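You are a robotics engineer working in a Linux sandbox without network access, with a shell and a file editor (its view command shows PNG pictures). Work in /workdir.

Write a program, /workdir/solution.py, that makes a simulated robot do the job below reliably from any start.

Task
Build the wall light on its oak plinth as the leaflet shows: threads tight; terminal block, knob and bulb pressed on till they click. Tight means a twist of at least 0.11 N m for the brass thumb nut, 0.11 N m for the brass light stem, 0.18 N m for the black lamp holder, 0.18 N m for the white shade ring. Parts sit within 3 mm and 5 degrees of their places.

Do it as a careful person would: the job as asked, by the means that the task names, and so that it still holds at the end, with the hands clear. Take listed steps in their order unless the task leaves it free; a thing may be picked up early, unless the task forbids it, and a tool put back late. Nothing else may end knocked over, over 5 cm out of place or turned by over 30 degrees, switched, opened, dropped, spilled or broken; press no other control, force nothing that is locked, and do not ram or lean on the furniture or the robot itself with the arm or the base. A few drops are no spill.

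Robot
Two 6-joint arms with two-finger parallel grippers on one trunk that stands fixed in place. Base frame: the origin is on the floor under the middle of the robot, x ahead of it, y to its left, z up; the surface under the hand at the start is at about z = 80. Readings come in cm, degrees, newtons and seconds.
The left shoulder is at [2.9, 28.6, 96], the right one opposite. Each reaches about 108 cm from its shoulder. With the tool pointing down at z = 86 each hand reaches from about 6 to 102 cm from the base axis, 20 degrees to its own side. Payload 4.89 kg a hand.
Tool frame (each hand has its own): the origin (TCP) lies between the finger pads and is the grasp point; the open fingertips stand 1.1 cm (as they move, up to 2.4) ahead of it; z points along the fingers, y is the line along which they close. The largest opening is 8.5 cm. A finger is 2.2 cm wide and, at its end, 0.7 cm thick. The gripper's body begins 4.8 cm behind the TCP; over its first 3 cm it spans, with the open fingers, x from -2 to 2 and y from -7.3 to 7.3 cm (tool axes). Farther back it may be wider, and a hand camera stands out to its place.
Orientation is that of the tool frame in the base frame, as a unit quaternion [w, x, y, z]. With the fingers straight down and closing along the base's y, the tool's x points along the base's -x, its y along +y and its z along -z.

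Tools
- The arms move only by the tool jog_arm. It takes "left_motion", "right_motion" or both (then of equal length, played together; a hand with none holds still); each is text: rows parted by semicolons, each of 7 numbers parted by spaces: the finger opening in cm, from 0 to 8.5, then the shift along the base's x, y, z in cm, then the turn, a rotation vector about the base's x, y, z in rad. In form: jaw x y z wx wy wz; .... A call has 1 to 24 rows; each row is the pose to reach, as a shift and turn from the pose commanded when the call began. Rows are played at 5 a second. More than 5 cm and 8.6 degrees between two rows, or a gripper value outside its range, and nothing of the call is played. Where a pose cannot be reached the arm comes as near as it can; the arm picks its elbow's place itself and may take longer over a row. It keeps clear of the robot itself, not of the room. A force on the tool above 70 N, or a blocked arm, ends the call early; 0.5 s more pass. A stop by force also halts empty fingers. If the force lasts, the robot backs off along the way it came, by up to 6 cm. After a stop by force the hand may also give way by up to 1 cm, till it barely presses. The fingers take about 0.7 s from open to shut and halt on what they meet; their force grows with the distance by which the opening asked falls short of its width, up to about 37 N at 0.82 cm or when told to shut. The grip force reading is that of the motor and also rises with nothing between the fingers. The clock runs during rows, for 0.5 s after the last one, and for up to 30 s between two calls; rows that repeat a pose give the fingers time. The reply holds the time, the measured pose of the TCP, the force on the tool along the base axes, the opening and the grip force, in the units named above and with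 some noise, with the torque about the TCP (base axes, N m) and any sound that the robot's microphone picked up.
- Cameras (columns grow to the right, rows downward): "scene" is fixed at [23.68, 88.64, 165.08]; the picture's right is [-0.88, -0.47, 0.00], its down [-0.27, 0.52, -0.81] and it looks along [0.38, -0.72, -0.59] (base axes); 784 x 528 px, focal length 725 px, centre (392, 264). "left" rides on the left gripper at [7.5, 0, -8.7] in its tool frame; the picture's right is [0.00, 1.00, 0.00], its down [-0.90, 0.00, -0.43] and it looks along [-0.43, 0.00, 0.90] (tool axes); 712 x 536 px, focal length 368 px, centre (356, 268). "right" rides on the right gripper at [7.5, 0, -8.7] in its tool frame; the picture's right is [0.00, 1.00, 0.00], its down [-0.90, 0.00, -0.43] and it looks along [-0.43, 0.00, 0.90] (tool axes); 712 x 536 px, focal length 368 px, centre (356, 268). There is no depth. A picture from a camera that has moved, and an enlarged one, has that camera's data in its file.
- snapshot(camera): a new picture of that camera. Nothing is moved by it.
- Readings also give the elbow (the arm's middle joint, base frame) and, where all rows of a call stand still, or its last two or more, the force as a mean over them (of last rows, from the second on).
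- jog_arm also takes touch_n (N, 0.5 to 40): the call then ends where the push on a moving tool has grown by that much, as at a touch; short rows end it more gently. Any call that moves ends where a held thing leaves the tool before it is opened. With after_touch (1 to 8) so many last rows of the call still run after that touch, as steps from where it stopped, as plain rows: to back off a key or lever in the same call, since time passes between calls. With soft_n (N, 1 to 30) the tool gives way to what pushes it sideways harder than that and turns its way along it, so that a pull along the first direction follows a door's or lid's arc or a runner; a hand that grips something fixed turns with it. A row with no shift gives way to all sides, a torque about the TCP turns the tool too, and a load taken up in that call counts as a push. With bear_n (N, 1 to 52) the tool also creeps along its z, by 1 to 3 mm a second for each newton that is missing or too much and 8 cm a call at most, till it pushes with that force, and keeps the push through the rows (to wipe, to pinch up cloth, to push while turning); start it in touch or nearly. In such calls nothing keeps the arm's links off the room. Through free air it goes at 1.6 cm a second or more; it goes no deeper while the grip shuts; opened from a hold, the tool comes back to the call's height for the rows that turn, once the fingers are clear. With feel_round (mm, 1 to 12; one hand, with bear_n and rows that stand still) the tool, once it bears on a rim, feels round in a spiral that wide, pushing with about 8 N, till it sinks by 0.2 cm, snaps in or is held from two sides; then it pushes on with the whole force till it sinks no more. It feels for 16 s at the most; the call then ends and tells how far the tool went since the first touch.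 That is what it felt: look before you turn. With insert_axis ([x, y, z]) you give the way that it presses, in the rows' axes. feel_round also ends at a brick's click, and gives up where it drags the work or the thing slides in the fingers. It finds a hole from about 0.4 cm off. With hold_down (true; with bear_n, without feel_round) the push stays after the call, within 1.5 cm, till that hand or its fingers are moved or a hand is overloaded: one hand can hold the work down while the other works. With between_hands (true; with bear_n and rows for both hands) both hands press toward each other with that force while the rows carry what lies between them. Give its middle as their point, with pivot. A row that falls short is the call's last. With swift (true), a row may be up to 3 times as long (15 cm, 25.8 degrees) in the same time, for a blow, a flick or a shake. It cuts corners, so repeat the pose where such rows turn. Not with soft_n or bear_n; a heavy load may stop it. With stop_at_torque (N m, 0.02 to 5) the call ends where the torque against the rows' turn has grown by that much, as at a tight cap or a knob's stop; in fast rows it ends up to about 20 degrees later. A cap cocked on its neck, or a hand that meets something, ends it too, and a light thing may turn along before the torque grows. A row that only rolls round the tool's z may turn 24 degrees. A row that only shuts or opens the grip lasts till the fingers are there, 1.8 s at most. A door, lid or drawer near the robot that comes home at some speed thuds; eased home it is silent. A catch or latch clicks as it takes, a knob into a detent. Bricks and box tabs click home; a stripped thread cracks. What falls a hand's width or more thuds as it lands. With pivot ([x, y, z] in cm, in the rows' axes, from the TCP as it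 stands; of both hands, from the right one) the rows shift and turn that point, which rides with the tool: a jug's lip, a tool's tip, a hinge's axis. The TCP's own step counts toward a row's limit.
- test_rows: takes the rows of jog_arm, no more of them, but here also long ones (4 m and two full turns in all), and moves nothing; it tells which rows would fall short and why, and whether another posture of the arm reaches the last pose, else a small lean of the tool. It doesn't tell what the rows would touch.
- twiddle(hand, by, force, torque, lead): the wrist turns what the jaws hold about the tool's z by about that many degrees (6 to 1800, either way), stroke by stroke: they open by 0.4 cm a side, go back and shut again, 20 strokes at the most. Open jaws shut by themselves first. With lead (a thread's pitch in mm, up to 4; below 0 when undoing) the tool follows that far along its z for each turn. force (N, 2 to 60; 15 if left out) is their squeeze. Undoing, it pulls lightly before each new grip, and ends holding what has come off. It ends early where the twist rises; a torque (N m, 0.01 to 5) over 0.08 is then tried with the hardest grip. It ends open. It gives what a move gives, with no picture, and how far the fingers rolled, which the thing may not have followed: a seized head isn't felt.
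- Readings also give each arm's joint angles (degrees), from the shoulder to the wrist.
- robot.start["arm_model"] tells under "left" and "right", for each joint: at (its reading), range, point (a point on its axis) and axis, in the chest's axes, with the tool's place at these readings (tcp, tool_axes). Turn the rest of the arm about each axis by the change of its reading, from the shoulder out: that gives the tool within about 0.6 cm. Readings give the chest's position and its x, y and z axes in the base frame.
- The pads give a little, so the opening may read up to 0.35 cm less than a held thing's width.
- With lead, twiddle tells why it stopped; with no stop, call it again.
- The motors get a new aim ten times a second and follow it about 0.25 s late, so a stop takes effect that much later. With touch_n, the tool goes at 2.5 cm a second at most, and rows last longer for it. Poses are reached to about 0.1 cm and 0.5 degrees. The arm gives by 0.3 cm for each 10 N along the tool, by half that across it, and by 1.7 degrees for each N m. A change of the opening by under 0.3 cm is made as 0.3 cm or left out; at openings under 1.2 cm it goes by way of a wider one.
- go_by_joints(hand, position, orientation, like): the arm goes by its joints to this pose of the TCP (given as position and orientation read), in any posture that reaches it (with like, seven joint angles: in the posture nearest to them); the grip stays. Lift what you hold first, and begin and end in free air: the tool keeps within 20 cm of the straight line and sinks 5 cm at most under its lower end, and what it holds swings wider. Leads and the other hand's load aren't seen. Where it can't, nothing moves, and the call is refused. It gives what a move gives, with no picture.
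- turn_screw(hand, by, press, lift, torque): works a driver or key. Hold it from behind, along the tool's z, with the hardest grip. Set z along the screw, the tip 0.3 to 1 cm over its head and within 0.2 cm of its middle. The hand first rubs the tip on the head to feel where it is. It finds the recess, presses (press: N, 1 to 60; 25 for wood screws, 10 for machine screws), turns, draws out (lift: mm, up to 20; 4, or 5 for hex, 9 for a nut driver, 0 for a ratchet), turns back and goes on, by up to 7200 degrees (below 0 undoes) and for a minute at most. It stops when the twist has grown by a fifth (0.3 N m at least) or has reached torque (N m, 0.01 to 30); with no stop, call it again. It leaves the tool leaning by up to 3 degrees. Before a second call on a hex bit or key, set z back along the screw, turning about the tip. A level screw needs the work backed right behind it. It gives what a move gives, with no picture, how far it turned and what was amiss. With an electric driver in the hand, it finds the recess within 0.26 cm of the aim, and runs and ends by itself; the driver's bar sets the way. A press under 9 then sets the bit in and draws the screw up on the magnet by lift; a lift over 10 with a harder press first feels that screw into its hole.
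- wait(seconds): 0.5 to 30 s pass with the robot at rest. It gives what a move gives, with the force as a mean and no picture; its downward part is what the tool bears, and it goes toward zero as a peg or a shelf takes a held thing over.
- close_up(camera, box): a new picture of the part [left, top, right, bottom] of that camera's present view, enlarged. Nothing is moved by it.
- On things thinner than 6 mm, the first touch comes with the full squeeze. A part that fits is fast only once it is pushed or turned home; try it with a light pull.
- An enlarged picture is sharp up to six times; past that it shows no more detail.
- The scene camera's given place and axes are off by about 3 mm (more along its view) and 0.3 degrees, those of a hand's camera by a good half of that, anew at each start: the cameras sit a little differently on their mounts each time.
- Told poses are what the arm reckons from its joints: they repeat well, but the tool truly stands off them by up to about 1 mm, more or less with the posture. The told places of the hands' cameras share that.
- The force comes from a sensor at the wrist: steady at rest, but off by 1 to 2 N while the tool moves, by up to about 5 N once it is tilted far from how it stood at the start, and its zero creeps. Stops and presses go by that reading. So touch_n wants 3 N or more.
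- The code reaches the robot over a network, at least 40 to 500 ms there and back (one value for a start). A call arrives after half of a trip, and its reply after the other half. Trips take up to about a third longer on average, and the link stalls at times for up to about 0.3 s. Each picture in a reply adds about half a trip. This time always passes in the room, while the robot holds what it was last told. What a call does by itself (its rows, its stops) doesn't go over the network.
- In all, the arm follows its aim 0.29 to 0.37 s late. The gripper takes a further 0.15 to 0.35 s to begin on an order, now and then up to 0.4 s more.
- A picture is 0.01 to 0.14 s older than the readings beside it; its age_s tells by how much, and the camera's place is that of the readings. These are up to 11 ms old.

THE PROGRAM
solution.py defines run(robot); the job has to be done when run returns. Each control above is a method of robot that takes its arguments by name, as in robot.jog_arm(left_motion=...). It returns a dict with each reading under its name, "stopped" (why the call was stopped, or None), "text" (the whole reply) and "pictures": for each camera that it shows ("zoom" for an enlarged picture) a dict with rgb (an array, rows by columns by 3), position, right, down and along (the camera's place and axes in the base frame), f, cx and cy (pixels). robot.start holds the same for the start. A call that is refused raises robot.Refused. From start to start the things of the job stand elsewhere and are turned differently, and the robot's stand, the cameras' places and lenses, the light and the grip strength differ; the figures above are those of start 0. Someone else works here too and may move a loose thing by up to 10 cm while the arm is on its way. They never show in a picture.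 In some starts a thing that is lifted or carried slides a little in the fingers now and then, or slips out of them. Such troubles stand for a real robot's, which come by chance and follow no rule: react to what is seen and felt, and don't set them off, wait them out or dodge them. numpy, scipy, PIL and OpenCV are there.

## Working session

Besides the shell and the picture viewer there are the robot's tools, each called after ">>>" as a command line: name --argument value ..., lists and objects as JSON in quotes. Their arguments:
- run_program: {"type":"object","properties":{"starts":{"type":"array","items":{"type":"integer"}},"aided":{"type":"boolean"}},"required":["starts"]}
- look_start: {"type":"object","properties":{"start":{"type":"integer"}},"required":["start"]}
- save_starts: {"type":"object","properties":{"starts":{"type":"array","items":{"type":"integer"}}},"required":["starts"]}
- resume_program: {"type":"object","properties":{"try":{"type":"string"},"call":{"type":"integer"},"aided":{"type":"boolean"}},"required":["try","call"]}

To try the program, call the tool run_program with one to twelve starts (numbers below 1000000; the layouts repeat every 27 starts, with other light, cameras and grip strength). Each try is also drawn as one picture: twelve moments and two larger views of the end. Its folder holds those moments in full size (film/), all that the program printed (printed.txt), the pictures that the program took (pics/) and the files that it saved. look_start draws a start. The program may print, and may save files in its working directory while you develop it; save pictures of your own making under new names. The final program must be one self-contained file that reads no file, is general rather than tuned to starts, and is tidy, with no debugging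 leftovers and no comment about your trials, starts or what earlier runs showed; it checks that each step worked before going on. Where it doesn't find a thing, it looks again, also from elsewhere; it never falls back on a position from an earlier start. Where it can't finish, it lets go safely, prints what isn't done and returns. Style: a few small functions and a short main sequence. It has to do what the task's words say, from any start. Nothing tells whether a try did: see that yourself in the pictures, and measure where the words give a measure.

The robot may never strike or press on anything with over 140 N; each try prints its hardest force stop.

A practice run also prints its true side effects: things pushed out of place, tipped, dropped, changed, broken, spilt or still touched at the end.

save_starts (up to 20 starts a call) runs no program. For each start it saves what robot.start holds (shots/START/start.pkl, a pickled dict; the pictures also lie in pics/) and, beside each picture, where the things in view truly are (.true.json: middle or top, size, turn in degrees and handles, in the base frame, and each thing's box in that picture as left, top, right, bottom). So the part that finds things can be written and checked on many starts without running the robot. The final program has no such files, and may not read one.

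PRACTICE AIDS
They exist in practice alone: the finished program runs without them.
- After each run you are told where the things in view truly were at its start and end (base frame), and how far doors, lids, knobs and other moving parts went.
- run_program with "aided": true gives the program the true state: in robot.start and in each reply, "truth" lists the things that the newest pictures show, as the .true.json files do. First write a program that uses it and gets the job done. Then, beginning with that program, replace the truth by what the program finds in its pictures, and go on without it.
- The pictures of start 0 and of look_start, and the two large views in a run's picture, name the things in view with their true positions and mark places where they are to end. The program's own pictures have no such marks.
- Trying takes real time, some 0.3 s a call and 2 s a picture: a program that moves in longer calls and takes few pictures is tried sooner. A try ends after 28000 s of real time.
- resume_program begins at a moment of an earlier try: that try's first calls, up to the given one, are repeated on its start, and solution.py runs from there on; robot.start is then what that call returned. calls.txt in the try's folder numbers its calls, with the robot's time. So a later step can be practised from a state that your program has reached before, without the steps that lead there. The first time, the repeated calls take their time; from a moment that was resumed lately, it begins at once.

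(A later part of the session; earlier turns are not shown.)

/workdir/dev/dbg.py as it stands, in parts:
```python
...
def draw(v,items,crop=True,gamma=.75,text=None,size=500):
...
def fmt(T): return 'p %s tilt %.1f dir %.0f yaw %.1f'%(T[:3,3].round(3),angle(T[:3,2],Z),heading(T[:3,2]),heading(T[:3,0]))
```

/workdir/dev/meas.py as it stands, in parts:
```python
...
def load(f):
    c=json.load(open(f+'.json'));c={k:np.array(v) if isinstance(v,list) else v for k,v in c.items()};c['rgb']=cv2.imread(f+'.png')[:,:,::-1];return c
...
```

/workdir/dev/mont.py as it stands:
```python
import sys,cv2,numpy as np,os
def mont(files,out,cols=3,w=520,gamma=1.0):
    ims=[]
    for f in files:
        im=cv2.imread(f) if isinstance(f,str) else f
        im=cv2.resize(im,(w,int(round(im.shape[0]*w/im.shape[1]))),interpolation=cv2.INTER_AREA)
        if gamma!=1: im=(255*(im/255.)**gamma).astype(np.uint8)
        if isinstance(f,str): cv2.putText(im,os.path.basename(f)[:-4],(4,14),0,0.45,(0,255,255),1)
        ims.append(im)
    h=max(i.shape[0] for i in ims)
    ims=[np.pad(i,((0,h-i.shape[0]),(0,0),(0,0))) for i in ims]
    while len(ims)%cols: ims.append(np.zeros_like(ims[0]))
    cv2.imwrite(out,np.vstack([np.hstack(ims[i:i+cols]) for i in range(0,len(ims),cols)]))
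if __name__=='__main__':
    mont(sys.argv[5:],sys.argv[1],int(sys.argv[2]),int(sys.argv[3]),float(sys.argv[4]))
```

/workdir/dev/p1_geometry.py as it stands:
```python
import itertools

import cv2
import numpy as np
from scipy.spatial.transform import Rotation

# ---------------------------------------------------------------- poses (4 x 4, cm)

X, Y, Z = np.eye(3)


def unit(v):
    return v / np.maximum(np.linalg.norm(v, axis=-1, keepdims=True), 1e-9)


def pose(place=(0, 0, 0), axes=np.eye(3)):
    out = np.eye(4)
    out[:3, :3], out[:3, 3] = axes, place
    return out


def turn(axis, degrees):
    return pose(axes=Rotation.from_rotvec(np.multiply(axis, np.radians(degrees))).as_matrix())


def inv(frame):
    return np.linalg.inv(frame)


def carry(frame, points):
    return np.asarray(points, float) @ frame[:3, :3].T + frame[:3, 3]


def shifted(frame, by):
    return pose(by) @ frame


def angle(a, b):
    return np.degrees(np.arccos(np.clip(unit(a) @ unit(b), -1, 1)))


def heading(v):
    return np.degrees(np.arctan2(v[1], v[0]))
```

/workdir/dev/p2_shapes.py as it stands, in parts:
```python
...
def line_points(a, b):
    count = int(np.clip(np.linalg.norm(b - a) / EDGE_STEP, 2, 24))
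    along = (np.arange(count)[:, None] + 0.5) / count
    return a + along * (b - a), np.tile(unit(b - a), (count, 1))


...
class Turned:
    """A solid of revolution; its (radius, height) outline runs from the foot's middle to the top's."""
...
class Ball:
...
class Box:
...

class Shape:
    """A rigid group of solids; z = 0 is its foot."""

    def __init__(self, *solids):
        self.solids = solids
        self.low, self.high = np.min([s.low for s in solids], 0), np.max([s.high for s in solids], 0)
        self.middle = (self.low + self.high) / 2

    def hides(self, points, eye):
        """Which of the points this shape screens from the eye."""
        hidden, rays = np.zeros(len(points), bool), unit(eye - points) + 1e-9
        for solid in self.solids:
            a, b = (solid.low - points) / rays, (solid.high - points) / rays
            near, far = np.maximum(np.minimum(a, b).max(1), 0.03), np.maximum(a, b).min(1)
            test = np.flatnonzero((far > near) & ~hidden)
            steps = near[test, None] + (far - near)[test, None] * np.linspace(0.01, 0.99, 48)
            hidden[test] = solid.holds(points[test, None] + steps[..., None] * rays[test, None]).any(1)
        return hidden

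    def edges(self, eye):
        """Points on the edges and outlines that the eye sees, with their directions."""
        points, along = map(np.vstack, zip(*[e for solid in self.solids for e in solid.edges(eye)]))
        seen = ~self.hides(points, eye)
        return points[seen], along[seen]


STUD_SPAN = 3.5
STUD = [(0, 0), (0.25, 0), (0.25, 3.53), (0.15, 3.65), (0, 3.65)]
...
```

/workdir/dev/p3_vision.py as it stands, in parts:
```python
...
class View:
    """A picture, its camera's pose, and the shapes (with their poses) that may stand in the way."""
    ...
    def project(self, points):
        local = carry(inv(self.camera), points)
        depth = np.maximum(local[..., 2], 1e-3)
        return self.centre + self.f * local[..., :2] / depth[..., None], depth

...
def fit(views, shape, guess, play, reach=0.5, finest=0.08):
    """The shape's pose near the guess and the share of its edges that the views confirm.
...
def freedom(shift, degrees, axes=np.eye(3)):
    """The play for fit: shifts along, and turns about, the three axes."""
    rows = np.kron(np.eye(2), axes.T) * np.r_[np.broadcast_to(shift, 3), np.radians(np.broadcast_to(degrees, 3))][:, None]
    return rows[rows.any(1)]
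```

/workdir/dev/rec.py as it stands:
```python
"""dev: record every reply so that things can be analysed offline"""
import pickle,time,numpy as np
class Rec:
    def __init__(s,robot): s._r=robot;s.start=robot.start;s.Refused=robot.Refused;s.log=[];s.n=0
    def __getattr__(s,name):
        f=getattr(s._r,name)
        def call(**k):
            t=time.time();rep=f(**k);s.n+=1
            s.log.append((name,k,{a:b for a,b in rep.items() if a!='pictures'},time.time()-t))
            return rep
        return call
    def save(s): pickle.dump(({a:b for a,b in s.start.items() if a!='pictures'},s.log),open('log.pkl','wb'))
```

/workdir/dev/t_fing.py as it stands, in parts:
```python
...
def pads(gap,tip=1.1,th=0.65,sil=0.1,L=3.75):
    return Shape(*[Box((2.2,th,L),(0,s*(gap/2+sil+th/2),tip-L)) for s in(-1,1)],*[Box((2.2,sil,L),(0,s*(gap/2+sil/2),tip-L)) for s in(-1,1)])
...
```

View /tmp/a.png

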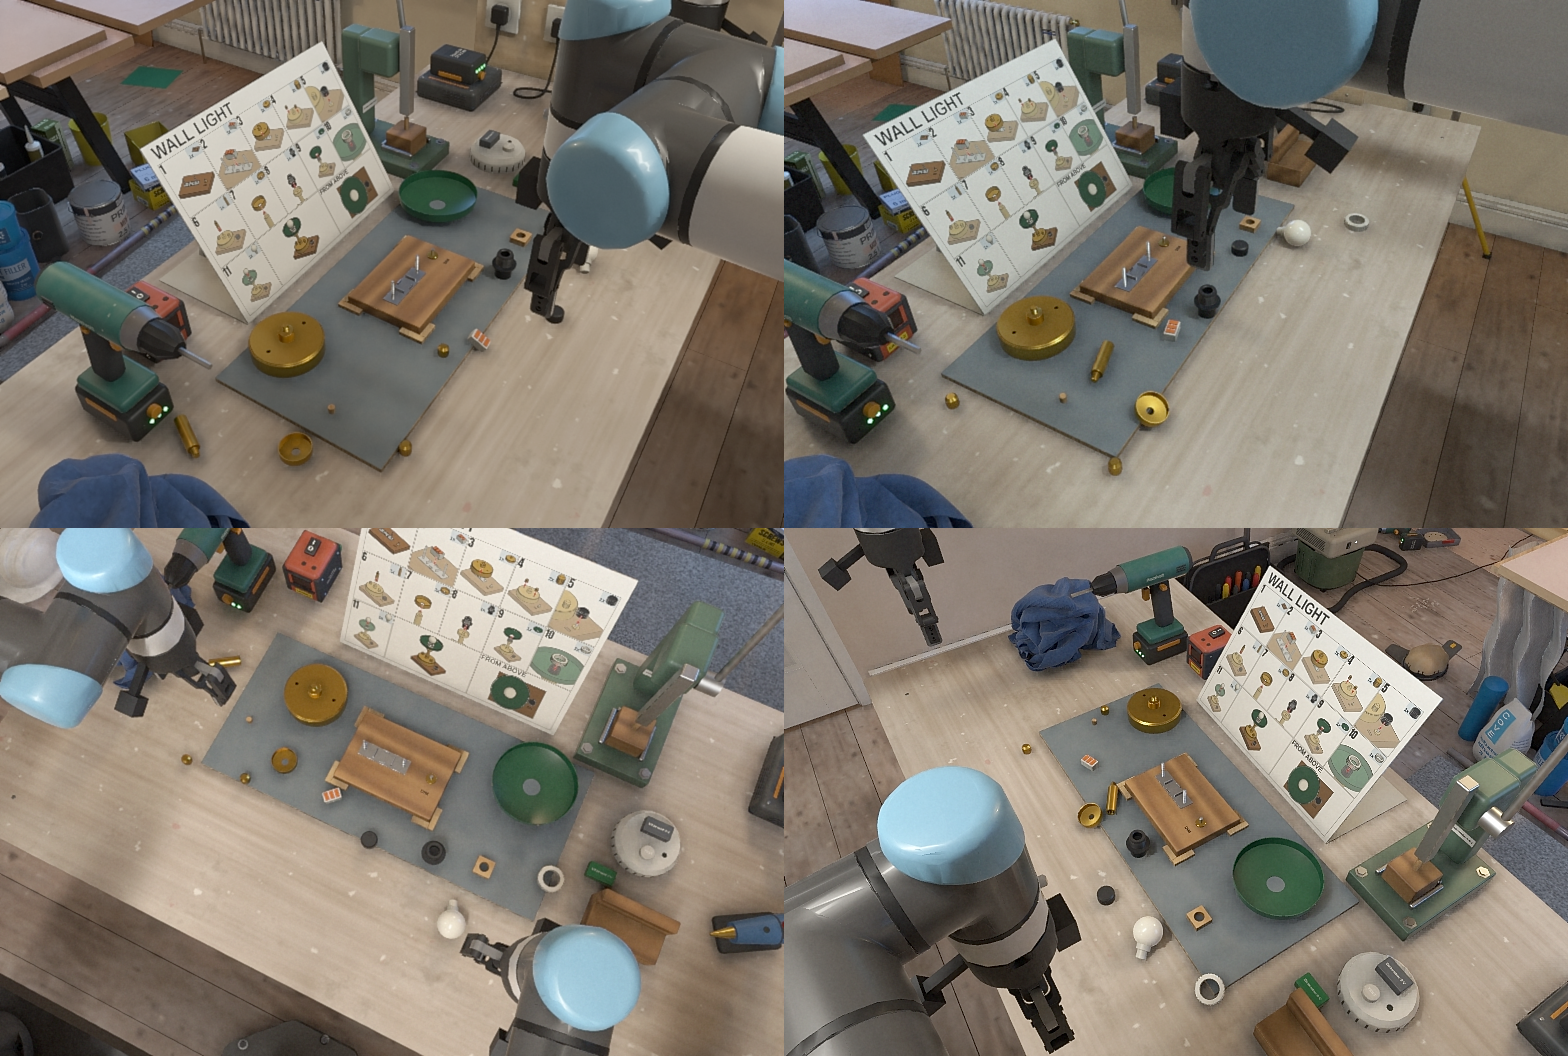

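```bash
cd /workdir
cd dev; python3 - <<'E'
import re
s=open('p2_shapes.py').read()
s=s[:s.index('STUD_SPAN = 3.5')]
s=s.replace('''class Shape:''','''class Marks:
    """Straight edges that hide nothing."""

    def __init__(self, ends):
        ends = np.array(ends, float)
        self.low, self.high, self.lines = ends.min((0, 1)), ends.max((0, 1)), [line_points(a, b) for a, b in ends]

    def holds(self, points):
        return np.zeros(points.shape[:-1], bool)

    def edges(self, eye):
        return self.lines


class Shape:''')
s+='''STUD_SPAN = 3.6
SHAPES = dict(
    block=Shape(Box((3.0, 1.8, 1.2), (0, 0, 0)), *[Box((0.7, 1.4, 0.2), (x, 0, 1.2)) for x in (-0.9, 0, 0.9)]),
    rose=Shape(Turned([(0, 0), (5.5, 0), (5.5, 2.3), (5.2, 2.6), (1.2, 2.6), (1.2, 4.1), (0.5, 4.1), (0.5, 4.88), (0.4, 5), (0, 5)]),
               *[Turned([(0, 0), (0.32, 0), (0, 0.01)], (x, 0, 2.6)) for x in (-STUD_SPAN, STUD_SPAN)]),
    nut=Shape(Turned([(0, 1.2), (0.27, 1.2), (0.27, 0), (0.8, 0), (0.8, 1.4), (0.5, 1.7), (0, 1.7)])),
    knob=Shape(Turned([(0, 1.2), (0.32, 1.2), (0.32, 0), (1.4, 0), (1.4, 1.5), (1.2, 1.7), (0, 1.7)])),
    stem=Shape(Turned([(0, 1.1), (0.53, 1.1), (0.53, 0.1), (0.63, 0), (0.9, 0), (0.9, 5.5), (0.48, 5.5), (0.48, 6.7), (0, 6.7)])),
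    cup=Shape(Turned([(0.55, 0), (2.2, 0.2), (2.2, 1.3), (2.07, 1.3), (2.07, 0.32), (0.55, 0.2)])),
    holder=Shape(Turned([(0, 1.1), (0.53, 1.1), (0.53, 0), (1.4, 0), (1.4, 2.2), (2, 2.2), (2, 2.5), (1.38, 2.5), (1.38, 4.35),
                         (1.25, 4.5), (0.91, 4.5), (0.78, 4.37), (0.78, 3.2), (0, 3.2)])),
    shade=Shape(Turned([(1.47, 0), (7, 1.3), (7, 3), (6.9, 3), (6.9, 1.45), (1.47, 0.18)])),
    ring=Shape(Turned([(1.45, 0), (2.1, 0), (2.1, 1.1), (2, 1.2), (1.45, 1.2)])),
    bulb=Shape(Turned([(0, 0), (0.7, 0), (0.7, 1.2), (1.1, 1.2), (1.1, 2.2), (0, 2.2)]), Ball(2.25, (0, 0, 4.15))),
)
BRACKET = Shape(Box((8.8, 2.6, 0.15), (0, 0, 0)),
                *[Turned([(0, 0), (0.25, 0), (0.25, 3.68), (0.15, 3.78), (0, 3.78)], (s * STUD_SPAN, 0, 0)) for s in (-1, 1)],
                *[Box((0.16, 1.8, 0.6), (s * 1.66, 0, 0.15)) for s in (-1, 1)],
                *[Box((1.0, 0.16, 0.45), (0, s * 1.06, 0.15)) for s in (-1, 1)])
SHAFT = Shape(Turned([(0, 0), (0.9, 0), (0.9, 0.28), (0.3, 0.28), (0.3, 1.4), (0.2, 1.5), (0, 1.5)]))
'''
open('p2_shapes.py','w').write(s)
E
cat > p4_hand.py <<'E'
from p3_vision import *
# ---------------------------------------------------------------- the hands

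OPEN = 8.5
DOWN = np.diag([-1.0, 1.0, -1.0, 1.0])
MOUNT = pose((7.5, 0, -8.7), np.column_stack([Y, unit(np.array([-0.903, 0, -0.43])), unit(np.array([-0.43, 0, 0.903]))]))


def fingertip(gap):
    """How far the fingertips stand ahead of the TCP."""
    return np.interp(gap, [0, 2.5, 4, 5.5, 7, 8.5], [2.42, 2.4, 2.26, 2.0, 1.63, 1.1])


def pad_marks(gap):
    """The edges of the finger pads that a hand's own camera sees."""
    tip, ends = fingertip(gap), []
    for side in (-1, 1):
        face, inner, outer, rear, front = *(side * (gap / 2 + d) for d in (0, 0.115, 0.64)), tip - 3.75, tip - 0.37
        ends += [[(1.1, y, rear), (1.1, y, front)] for y in (inner, outer)]
        ends += [[(1.1, inner, z), (1.1, outer, z)] for z in (rear, front)]
        ends += [[(-1.1, face, rear + 0.6), (-1.1, face, front)], [(-0.7, face, tip), (0.7, face, tip)]]
    return Shape(Marks(ends))


def finger_screen(gap):
    """What the fingers and their links hide, a little enlarged."""
    tip = fingertip(gap)
    return Shape(Box((4.6, 8, 4), (0, 0, -8.7)), *[box for side in (-1, 1) for box in (
        Box((2.3, 0.9, 3.9), (0, side * (gap / 2 + 0.4), tip - 3.85)),
        Box((1.8, 1.5, 3.2), (0, side * (gap / 2 + 0.8), tip - 4.0)),
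        Box((4.0, 4.5, 6.0), (0, side * (gap / 2 + 2.2), tip - 9.7)))])


class Hand:
    def __init__(self, robot, side):
        self.robot, self.side, self.sign = robot, side, 1 if side == "left" else -1
        self.jaw, self.mount = OPEN, MOUNT
        self.read(robot.start)

    def read(self, reply, aim=None):
        w, *xyz = reply[self.side + "_orientation"]
        self.pose = pose(reply[self.side + "_position"], Rotation.from_quat([*xyz, w]).as_matrix())
        self.gap, self.force = reply[self.side + "_finger_gap"], np.array(reply[self.side + "_wrist_force"])
        self.reply, self.aim = reply, self.pose if aim is None or reply["stopped"] or self.off(aim) > 0.25 else aim
        return reply

    def off(self, goal):
        """How far the hand is from a pose, with 5 degrees counted as a centimetre."""
        miss = inv(self.pose) @ goal
        return max(np.linalg.norm(miss[:3, 3]), np.degrees(Rotation.from_matrix(miss[:3, :3]).magnitude()) / 5)

    def posture(self, goal):
        """The reach to spare (cm) and the wrist's roll (degrees) at a tool pose."""
        wrist = carry(goal, -24.2 * Z) - [6, 42 * self.sign, 96]
        way = np.arctan2(wrist[1], wrist[0]) + self.sign * np.arcsin(13.4 / max(np.hypot(*wrist[:2]), 13.4))
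        link = unit(np.cross(goal[:3, 2], [-np.sin(way), np.cos(way), 0]))
        end = wrist - 10 * link
        stretch = np.hypot(end[:2] @ [np.cos(way), np.sin(way)], end[2])
        return 81.7 - stretch, np.degrees(np.arctan2(np.cross(link, -goal[:3, 0]) @ goal[:3, 2], link @ -goal[:3, 0]))

    def line(self, start, goal, step=4.5):
        """Poses along the straight way, with the wrist rolling within its range."""
        rolls = [self.posture(p)[1] for p in (start, goal)]
        first, last = (p @ turn(Z, -roll) for p, roll in zip((start, goal), rolls))
        swing = Rotation.from_matrix(last[:3, :3] @ first[:3, :3].T).as_rotvec()
        shift, roll = goal[:3, 3] - start[:3, 3], rolls[1] - rolls[0]
        spin = max(np.linalg.norm(np.degrees(swing) + roll * p[:3, 2]) for p in (start, goal))
        count = int(np.ceil(max(np.linalg.norm(shift) / step, spin / 8, 1)))
        return [pose(start[:3, 3] + t * shift, Rotation.from_rotvec(t * swing).as_matrix() @ first[:3, :3]) @ turn(Z, rolls[0] + t * roll)
                for t in np.arange(1, count + 1) / count]

    def play(self, poses, jaw=None, **options):
        """Runs through the poses; tells whether it got to the end without a stop."""
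        self.jaw = self.jaw if jaw is None else float(np.clip(jaw, 0, OPEN))
        for first in range(0, len(poses), 24):
            batch = poses[first:first + 24]
            rows = [[self.jaw, *(p[:3, 3] - self.aim[:3, 3]), *Rotation.from_matrix(p[:3, :3] @ self.aim[:3, :3].T).as_rotvec()] for p in batch]
            text = "; ".join(" ".join(f"{v:.4f}" for v in row) for row in rows)
            if self.read(self.robot.jog_arm(**{self.side + "_motion": text}, **options), batch[-1])["stopped"]:
                return False
        return True

    def move(self, goal, jaw=None, step=4.5, settle=2, **options):
        return self.play(self.line(self.aim, goal, step) + [goal] * settle, jaw, **options)

    def grip(self, jaw):
        self.play([self.aim], jaw)

    def view(self, picture, tool=None):
        tool = self.pose if tool is None else tool
        return View(picture["rgb"], tool @ self.mount, picture["f"], (picture["cx"], picture["cy"]), [(finger_screen(self.gap), tool)])

    def snapshot(self):
        return self.view(self.robot.snapshot(camera=self.side)["pictures"][self.side])

    def close_up(self, points):
        """An enlarged picture that shows the points."""
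        whole = self.robot.start["pictures"][self.side]
        pixels, size = self.view(whole).project(points)[0], np.array(whole["rgb"].shape[1::-1])
        half = size / 2 * np.clip((np.ptp(pixels, axis=0) / size).max(), 1 / 6, 1)
        middle = np.clip((pixels.min(0) + pixels.max(0)) / 2, half, size - half)
        box = np.round([*(middle - half), *(middle + half)]).astype(int).tolist()
        return self.view(self.robot.close_up(camera=self.side, box=box)["pictures"]["zoom"])

    def calibrate(self):
        """Finds the camera's place on its mount from where it sees the finger pads."""
        marks = pad_marks(self.gap)
        view = self.close_up(carry(self.pose, corners(marks, 0.6)))
        view.screens = ()
        seen, score = fit([view], marks, self.pose, freedom(0.3, 0), 0.6, 0.06)
        if score > 0.35:
            self.mount = inv(seen) @ self.pose @ self.mount
        return score
E
cat >> p2_shapes.py <<'E'


def corners(shape, margin=0.0):
    return np.array(list(itertools.product(*zip(shape.low - margin, shape.high + margin))))
E
cat > ex.py <<'E'
"""dev helpers for experiments"""
from p4_hand import *
from dbg import draw,fmt
from rec import Rec
import time,pickle
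def say(h,tag=''):
    r=h.reply
    extra=[l for l in r['text'].split('\n') if not l.startswith(('left_','right_','chest','clock','left joints','right joints'))]
    e=inv(h.aim)@h.pose
    print('%-10s t=%.1f p %s gap %.2f gf %.0f F %s M %s | %s'%(tag,r.get('clock',0),h.pose[:3,3].round(2),h.gap,r[h.side+'_grasp_force'],h.force,r[h.side+'_moment'],' / '.join(extra)[:600]),flush=True)
def tool(p,yaw=0,tilt=0): return pose(p)@turn(Z,yaw)@turn(Y,-tilt)@DOWN
N=[0]
def dump(tag,v,items):
    N[0]+=1;cv2.imwrite('d%02d_%s.png'%(N[0],tag),draw(v,items,text=tag))
    pickle.dump((v.rgb,v.camera,v.f,v.centre+.5,[T for _,T in items],v.screens[0][1] if v.screens else None),open('d%02d_%s.pkl'%(N[0],tag),'wb'))
def look2(h,name,sh,guess,yaw=0,up=6,play=None):
    c=carry(guess,sh.middle);vs=[]
    for y in(yaw+(70 if yaw<=0 else -70),yaw):
        h.move(tool(c+[0,0,sh.high[2]/2+up],y),settle=3);vs.append(h.close_up(carry(guess,corners(sh,.6))))
    T,sc=fit(vs,sh,guess,freedom(.4,(2,2,5)) if play is None else play,.5,.06);print(name,'seen',fmt(T),'%.2f'%sc);dump(name,vs[-1],[(sh,T)])
    return T
def inhand(h,name,grasp):
    sh=SHAPES[name];guess=h.pose@grasp;v=h.close_up(carry(guess,corners(sh,.4)))
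    T,sc=fit([v],sh,guess,freedom((.15,.03,.1),(.3,2,.5),h.pose[:3,:3]),.3,.05);G=inv(h.pose)@T
    print(name,'in hand: expected',grasp[:3,3].round(3),'seen',G[:3,3].round(3),'rot',np.degrees(Rotation.from_matrix(G[:3,:3]@grasp[:3,:3].T).as_rotvec()).round(2),'%.2f'%sc);dump(name+'_held',v,[(sh,T)])
    return G
def pick(h,name,T,yaw,width,tipz,jaw=0,off=(0,0,0),tilt=0):
    g=tool(carry(T,off)+[0,0,tipz+fingertip(width)],yaw,tilt)
    h.move(shifted(g,[0,0,4]),min(8.5,width+1.6));h.move(g,step=2,settle=3);h.grip(jaw);say(h,'grip')
    G=inv(h.pose)@T;h.move(shifted(g,[0,0,5]),settle=3);say(h,'lift');return G
def start(robot,fix=False):
    L,R=Hand(robot,'left'),Hand(robot,'right')
    if fix:
        f=pickle.load(open('/workdir/dev/mount1.pkl','rb'));L.mount,R.mount=f
        for h in(L,R): h.jaw=min(8.5,h.gap);robot.start.setdefault('pictures',{})[h.side]=dict(rgb=np.zeros((536,712,3),np.uint8),f=368.3,cx=356,cy=268)
    else:
        for h in(L,R): print('cal',h.calibrate(),h.mount[:3,3].round(3))
        pickle.dump((L.mount,R.mount),open('mount1.pkl','wb'))
    return L,R
E
cat > ../solution.py <<'E'
import sys;sys.path.insert(0,'/workdir/dev')
from ex import *
def run(robot):
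    robot=Rec(robot);L,R=start(robot)
    R.move(tool([50,-40,105]));print('posture',R.posture(R.pose),R.reply['right_joint angles'])
    B=look2(L,'bracket',BRACKET,pose([81,-2.5,83.1])@turn(Z,90),0,6,freedom(.4,(0,0,2)));print('posture',L.posture(L.pose),L.reply['left_joint angles'])
    T=look2(L,'block',SHAPES['block'],pose([69.9,16.9,80.9])@turn(Z,66),66)
    G=pick(L,'block',T,heading(T[:3,0]),1.8,0.55);G=inhand(L,'block',G)
    goal=B@pose([0,0,.15])@inv(G)
    L.move(shifted(L.aim,[0,0,4]));L.move(shifted(goal,[0,0,5]));L.move(shifted(goal,[0,0,1]),settle=3);say(L,'hover')
    print('err',(inv(L.aim)@L.pose)[:3,3].round(3),np.degrees(Rotation.from_matrix((inv(L.aim)@L.pose)[:3,:3]).as_rotvec()).round(2))
    v=L.close_up(carry(B,corners(BRACKET,.3)));dump('hover',v,[(BRACKET,B),(SHAPES['block'],L.pose@G)])
    print('goal',goal[:3,3])
    L.move(shifted(goal,[0,0,-.2]),step=.15,settle=0,touch_n=4);say(L,'touch')
    L.play([L.aim]*8,bear_n=8);say(L,'bear 8')
    L.play([L.aim]*8,bear_n=16);say(L,'bear 16')
    L.play([L.aim]*8,bear_n=25);say(L,'bear 25')
    inhand(L,'block',G)
    L.grip(3);say(L,'open');L.move(shifted(L.aim,[0,0,6]))
    look2(L,'block',SHAPES['block'],B@pose([0,0,.15]),0)
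    T=look2(L,'rose',SHAPES['rose'],pose([86.5,13.5,80.9])@turn(Z,90),0,5)
    G=pick(L,'rose',T,0,2.4,2.75);G=inhand(L,'rose',G)
    goal=B@inv(G)
    L.move(shifted(L.aim,[0,0,3]));L.move(shifted(goal,[0,0,5]));L.move(shifted(goal,[0,0,2]),settle=3);say(L,'hover')
    G=inhand(L,'rose',G);goal=B@inv(G);L.move(shifted(goal,[0,0,2]),settle=2);print('goal',goal[:3,3])
    L.move(shifted(goal,[0,0,-.3]),step=.2,settle=0,touch_n=4);say(L,'touch')
    L.play([L.aim]*8,bear_n=8);say(L,'bear 8')
    L.grip(4);say(L,'open');L.move(shifted(L.aim,[0,0,6]))
    look2(L,'rose',SHAPES['rose'],B,0,5)
    robot.save()
E
```

```text
(no output)
```

>>> run_program --starts '[1]'

```text
start 1: the program ran to its end; ended at 76 s after 53 calls; force stops 0; side effects: none; picture: runs/008_start1/film.png
truly, at the start (base frame, cm): brass cover rose middle [86.5, 13.5, 83.4], turned -90.0 degrees; brass gallery cup middle [76.3, 15.0, 81.5], turned 18.0 degrees; green enamel shade middle [84.8, -25.7, 82.4], turned 77.0 degrees; lever terminal block middle [69.9, 16.9, 81.6], turned 66.0 degrees; brass thumb nut middle [83.5, 24.3, 81.7], turned 66.0 degrees; brass thumb nut middle [62.8, 27.0, 80.8], turned 47.0 degrees; black dimmer knob middle [64.8, -4.4, 80.8], turned 84.0 degrees; brass light stem middle [62.1, -0.1, 80.9], turned 14.0 degrees; black lamp holder middle [59.9, -11.2, 82.2], turned -144.0 degrees; white shade ring middle [68.2, -38.6, 80.6], turned -19.0 degrees; opal globe bulb middle [71.5, -25.2, 84.1], turned -90.0 degrees; drill driver chuck middle [88.7, 36.0, 100.7], turned to -0.0 degrees (shut 0.0, open 360.0)
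truly, at the end (base frame, cm): brass cover rose middle [81.0, -2.5, 85.6], turned -90.0 degrees; brass gallery cup middle [76.3, 15.0, 81.5], turned 18.0 degrees; green enamel shade middle [84.8, -25.7, 82.4], turned 77.0 degrees; lever terminal block middle [81.1, -2.5, 84.1], turned 89.0 degrees; brass thumb nut middle [83.5, 24.3, 81.7], turned 66.0 degrees; brass thumb nut middle [62.8, 27.0, 80.8], turned 47.0 degrees; black dimmer knob middle [64.8, -4.4, 80.8], turned 84.0 degrees; brass light stem middle [62.1, -0.1, 80.9], turned 14.0 degrees; black lamp holder middle [59.9, -11.2, 82.2], turned -144.0 degrees; white shade ring middle [68.2, -38.6, 80.6], turned -19.0 degrees; opal globe bulb middle [71.5, -25.2, 84.1], turned -90.0 degrees; oak light plinth middle [81.0, -5.0, 83.9], turned -90.0 degrees; wall light kit board middle [81.0, -5.0, 81.0], turned -90.0 degrees; wall light leaflet middle [108.0, -6.7, 93.3], turned -93.0 degrees; oak moulding middle [72.0, -49.0, 84.0], turned -90.0 degrees; green block battery middle [79.0, -43.0, 80.8], turned -90.0 degrees
truly, parts that move: drill driver chuck turns from 0 (shut) to 360 (open) degrees: -0 at the start, -0 to -0 on the way, -0 at the end; smoke detector test button slides from 0 (shut) to 4 (open) mm: -0 at the start, -0 to -0 on the way, -0 at the end; glue gun trigger slides from 0 (shut) to 12 (open) mm: -0 at the start, -0 to -0 on the way, -0 at the end; drill driver battery release button slides from 0 (shut) to 4 (open) mm: -0 at the start, -0 to -0 on the way, -0 at the end; drill driver trigger slides from 0 (shut) to 8 (open) mm: -0 at the start, -0 to -0 on the way, -0 at the end
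0 dir 0 yaw 90.0 0.29
posture (np.float64(2.6287466229269683), np.float64(-21.752981718970013)) [21.7, 60.5, 0.0, 29.2, 89.7, 89.7, 21.7]
block seen p [69.872 16.86  80.98 ] tilt 0.1 dir -111 yaw 66.4 0.39
grip       t=18.3 p [69.89 16.9  83.98] gap 1.80 gf 39 F [-0.4  0.4 -0.2] M [-0.05, -0.07, 0.0] | 
lift       t=20.0 p [69.86 16.91 88.93] gap 1.80 gf 39 F [ 0.1 -0.4 -0.4] M [0.06, 0.0, -0.01] | 
block in hand: expected [ 0.039 -0.003  3.   ] seen [-0.114 -0.008  3.193] rot [-0.02 -0.82  0.15] 0.38
hover      t=24.8 p [80.97 -2.57 87.48] gap 1.80 gf 39 F [-0.1 -0.2  0.1] M [0.04, -0.01, 0.0] | 
err [ 0.005  0.01  -0.014] [0.12 0.23 0.09]
goal [80.97995659 -2.56473704 86.46540659]
touch      t=26.9 p [80.94 -2.54 86.93] gap 1.80 gf 38 F [-0.2  0.1  0.5] M [0.02, -0.03, 0.01] | stopped in row 7 (left hand): the force on the tool changed by as much as was asked; the commanded pose now lies on the row's line, as far along as the tool got
bear 8     t=29.2 p [80.95 -2.54 86.92] gap 1.80 gf 39 F [-1.8  1.2  8.9] M [-0.12, 0.05, -0.02] | 
bear 16    t=31.4 p [80.97 -2.53 86.91] gap 1.80 gf 39 F [-2.9  2.  15.7] M [-0.17, 0.18, -0.05] | 
bear 25    t=33.6 p [81.01 -2.52 86.77] gap 1.80 gf 39 F [-5.7  4.3 23.8] M [-0.24, 0.2, -0.09] | 
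block in hand: expected [-0.114 -0.008  3.193] seen [-0.098  0.011  3.152] rot [-0.03  1.3  -0.06] 0.33
open       t=35.9 p [81.12 -2.45 86.75] gap 3.00 gf 0 F [-0.2 -0.2  0.2] M [0.04, -0.01, -0.01] | 
block seen p [81.028 -2.389 83.455] tilt 2.1 dir 146 yaw 91.3 0.24
rose seen p [86.631 13.472 80.834] tilt 1.6 dir -177 yaw 89.9 0.23
grip       t=53.4 p [86.67 13.45 85.94] gap 2.40 gf 39 F [0.  0.  0.1] M [0.01, 0.02, 0.0] | 
lift       t=55.0 p [86.64 13.46 90.95] gap 2.40 gf 38 F [ 0.2 -0.3 -1.6] M [0.05, 0.02, -0.01] | 
rose in hand: expected [0.039 0.023 5.106] seen [1.190e-01 4.000e-03 5.179e+00] rot [ 0.12  1.05 -0.15] 0.31
hover      t=59.8 p [81.17 -2.52 90.27] gap 2.40 gf 39 F [-0.2  0.  -2. ] M [0.0, -0.03, 0.01] | 
rose in hand: expected [1.190e-01 4.000e-03 5.179e+00] seen [ 0.116 -0.     5.159] rot [-0.   -0.23  0.2 ] 0.32
goal [81.16786326 -2.50748156 88.27746188]
touch      t=64.2 p [81.21 -2.56 88.13] gap 2.40 gf 39 F [-0.5 -0.7  1.6] M [0.16, -0.05, 0.03] | 
bear 8     t=66.4 p [81.21 -2.57 88.13] gap 2.40 gf 40 F [-0.9 -0.2  8. ] M [0.19, 0.0, 0.03] | 
open       t=68.5 p [81.21 -2.56 88.13] gap 4.00 gf 0 F [ 0.2 -0.7  0.1] M [0.1, 0.02, 0.01] | 
rose seen p [81.077 -2.564 82.983] tilt 0.5 dir 179 yaw 91.0 0.26
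```

```bash
cd /workdir/runs/008_start1; head -4 printed.txt; python3 ../../dev/mont.py /tmp/a.png 4 450 1 d0[1-8]*.png
```

```text
cal 0.753474445522224 [ 7.329e+00  6.000e-03 -8.624e+00]
cal 0.7757166475687102 [ 7.445 -0.112 -8.718]
posture (np.float64(35.70533595737789), np.float64(-15.210502975672254)) [-15.2, -8.6, 0.0, 111.6, 103.1, 90.0, -15.2]
bracket seen p [80.985 -2.506 83.121] tilt 0.0 dir 0 yaw 90.0 0.29
```

View /tmp/a.png

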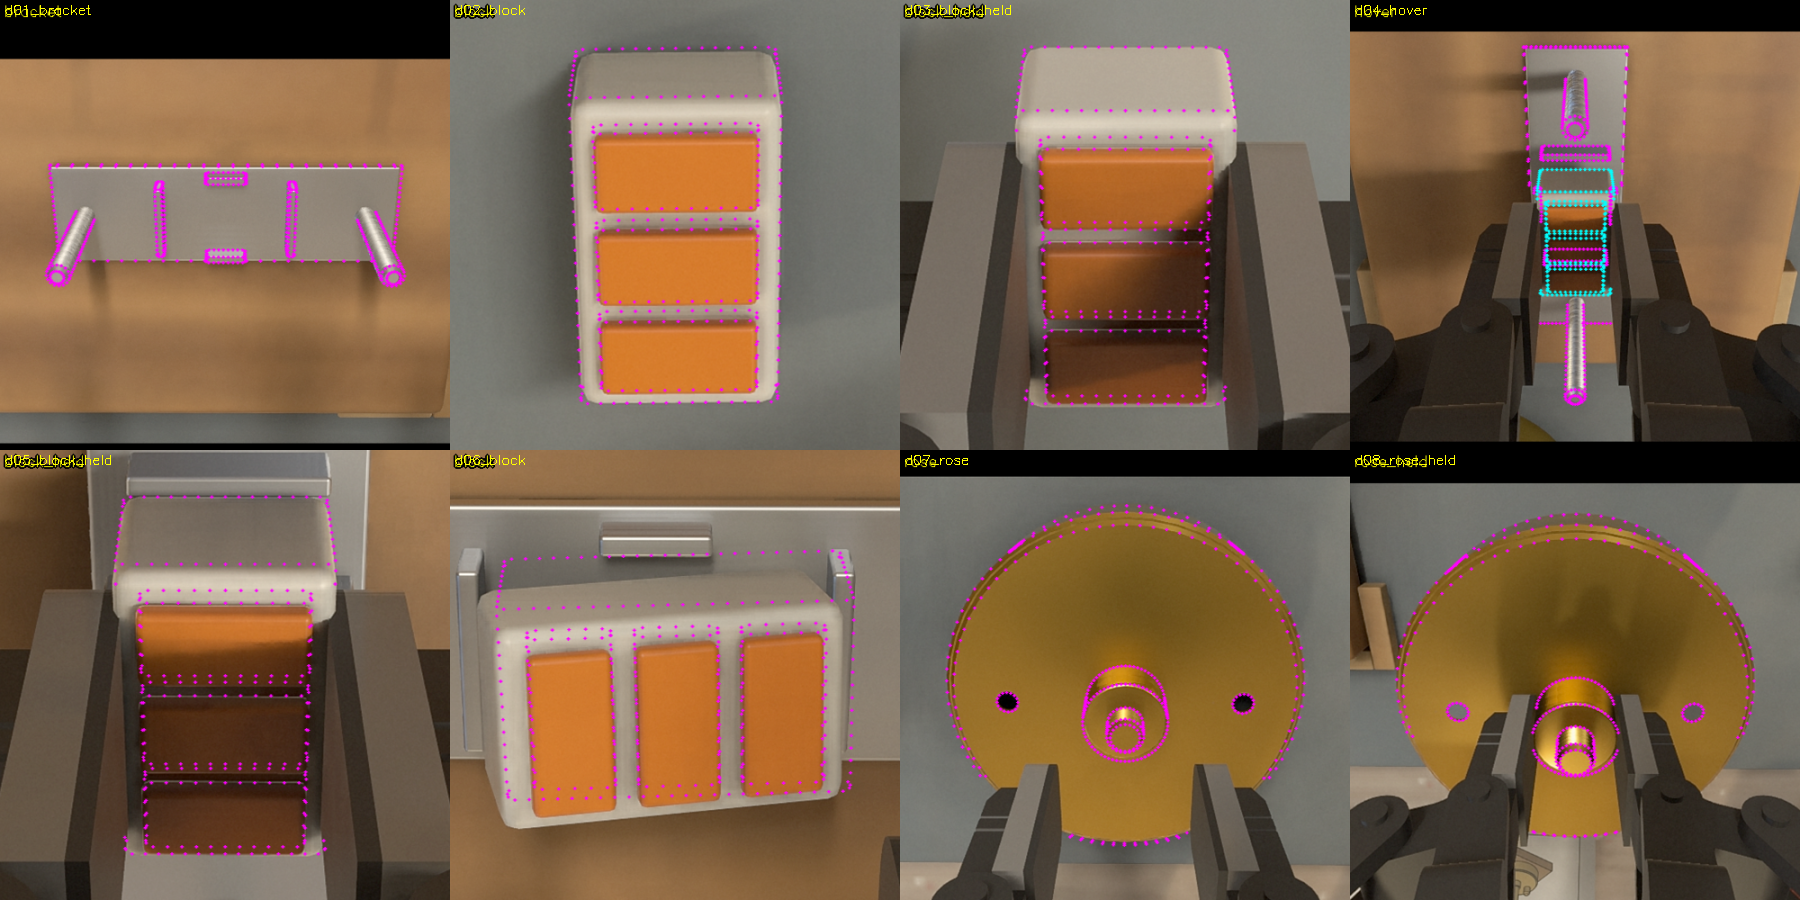

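```bash
cd /workdir; ls; ls dev runs; cat solution.py
```

```text
dev
lay.py
pics
runs
shots
solution.py
start0
dev:
__pycache__
base.py
dbg.py
ex.py
fix1.pkl
meas.py
mont.py
p1_geometry.py
p2_shapes.py
p3_vision.py
p4_hand.py
plinths.json
rec.py
t_cal.py
t_dist.py
t_fing.py
t_fing2.py
t_fing3.py
t_geo.py
t_geo2.py
t_geo3.py
t_geo4.py
tune.py

runs:
002_start1
004_start1
005_start1
006_start1
007_start1
008_start1
import sys;sys.path.insert(0,'/workdir/dev')
from ex import *
def run(robot):
    robot=Rec(robot);L,R=start(robot)
    R.move(tool([50,-40,105]));print('posture',R.posture(R.pose),R.reply['right_joint angles'])
    B=look2(L,'bracket',BRACKET,pose([81,-2.5,83.1])@turn(Z,90),0,6,freedom(.4,(0,0,2)));print('posture',L.posture(L.pose),L.reply['left_joint angles'])
    T=look2(L,'block',SHAPES['block'],pose([69.9,16.9,80.9])@turn(Z,66),66)
    G=pick(L,'block',T,heading(T[:3,0]),1.8,0.55);G=inhand(L,'block',G)
    goal=B@pose([0,0,.15])@inv(G)
    L.move(shifted(L.aim,[0,0,4]));L.move(shifted(goal,[0,0,5]));L.move(shifted(goal,[0,0,1]),settle=3);say(L,'hover')
    print('err',(inv(L.aim)@L.pose)[:3,3].round(3),np.degrees(Rotation.from_matrix((inv(L.aim)@L.pose)[:3,:3]).as_rotvec()).round(2))
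    v=L.close_up(carry(B,corners(BRACKET,.3)));dump('hover',v,[(BRACKET,B),(SHAPES['block'],L.pose@G)])
    print('goal',goal[:3,3])
    L.move(shifted(goal,[0,0,-.2]),step=.15,settle=0,touch_n=4);say(L,'touch')
    L.play([L.aim]*8,bear_n=8);say(L,'bear 8')
    L.play([L.aim]*8,bear_n=16);say(L,'bear 16')
    L.play([L.aim]*8,bear_n=25);say(L,'bear 25')
    inhand(L,'block',G)
    L.grip(3);say(L,'open');L.move(shifted(L.aim,[0,0,6]))
    look2(L,'block',SHAPES['block'],B@pose([0,0,.15]),0)
    T=look2(L,'rose',SHAPES['rose'],pose([86.5,13.5,80.9])@turn(Z,90),0,5)
    G=pick(L,'rose',T,0,2.4,2.75);G=inhand(L,'rose',G)
    goal=B@inv(G)
    L.move(shifted(L.aim,[0,0,3]));L.move(shifted(goal,[0,0,5]));L.move(shifted(goal,[0,0,2]),settle=3);say(L,'hover')
    G=inhand(L,'rose',G);goal=B@inv(G);L.move(shifted(goal,[0,0,2]),settle=2);print('goal',goal[:3,3])
    L.move(shifted(goal,[0,0,-.3]),step=.2,settle=0,touch_n=4);say(L,'touch')
    L.play([L.aim]*8,bear_n=8);say(L,'bear 8')
    L.grip(4);say(L,'open');L.move(shifted(L.aim,[0,0,6]))
    look2(L,'rose',SHAPES['rose'],B,0,5)
    robot.save()
```

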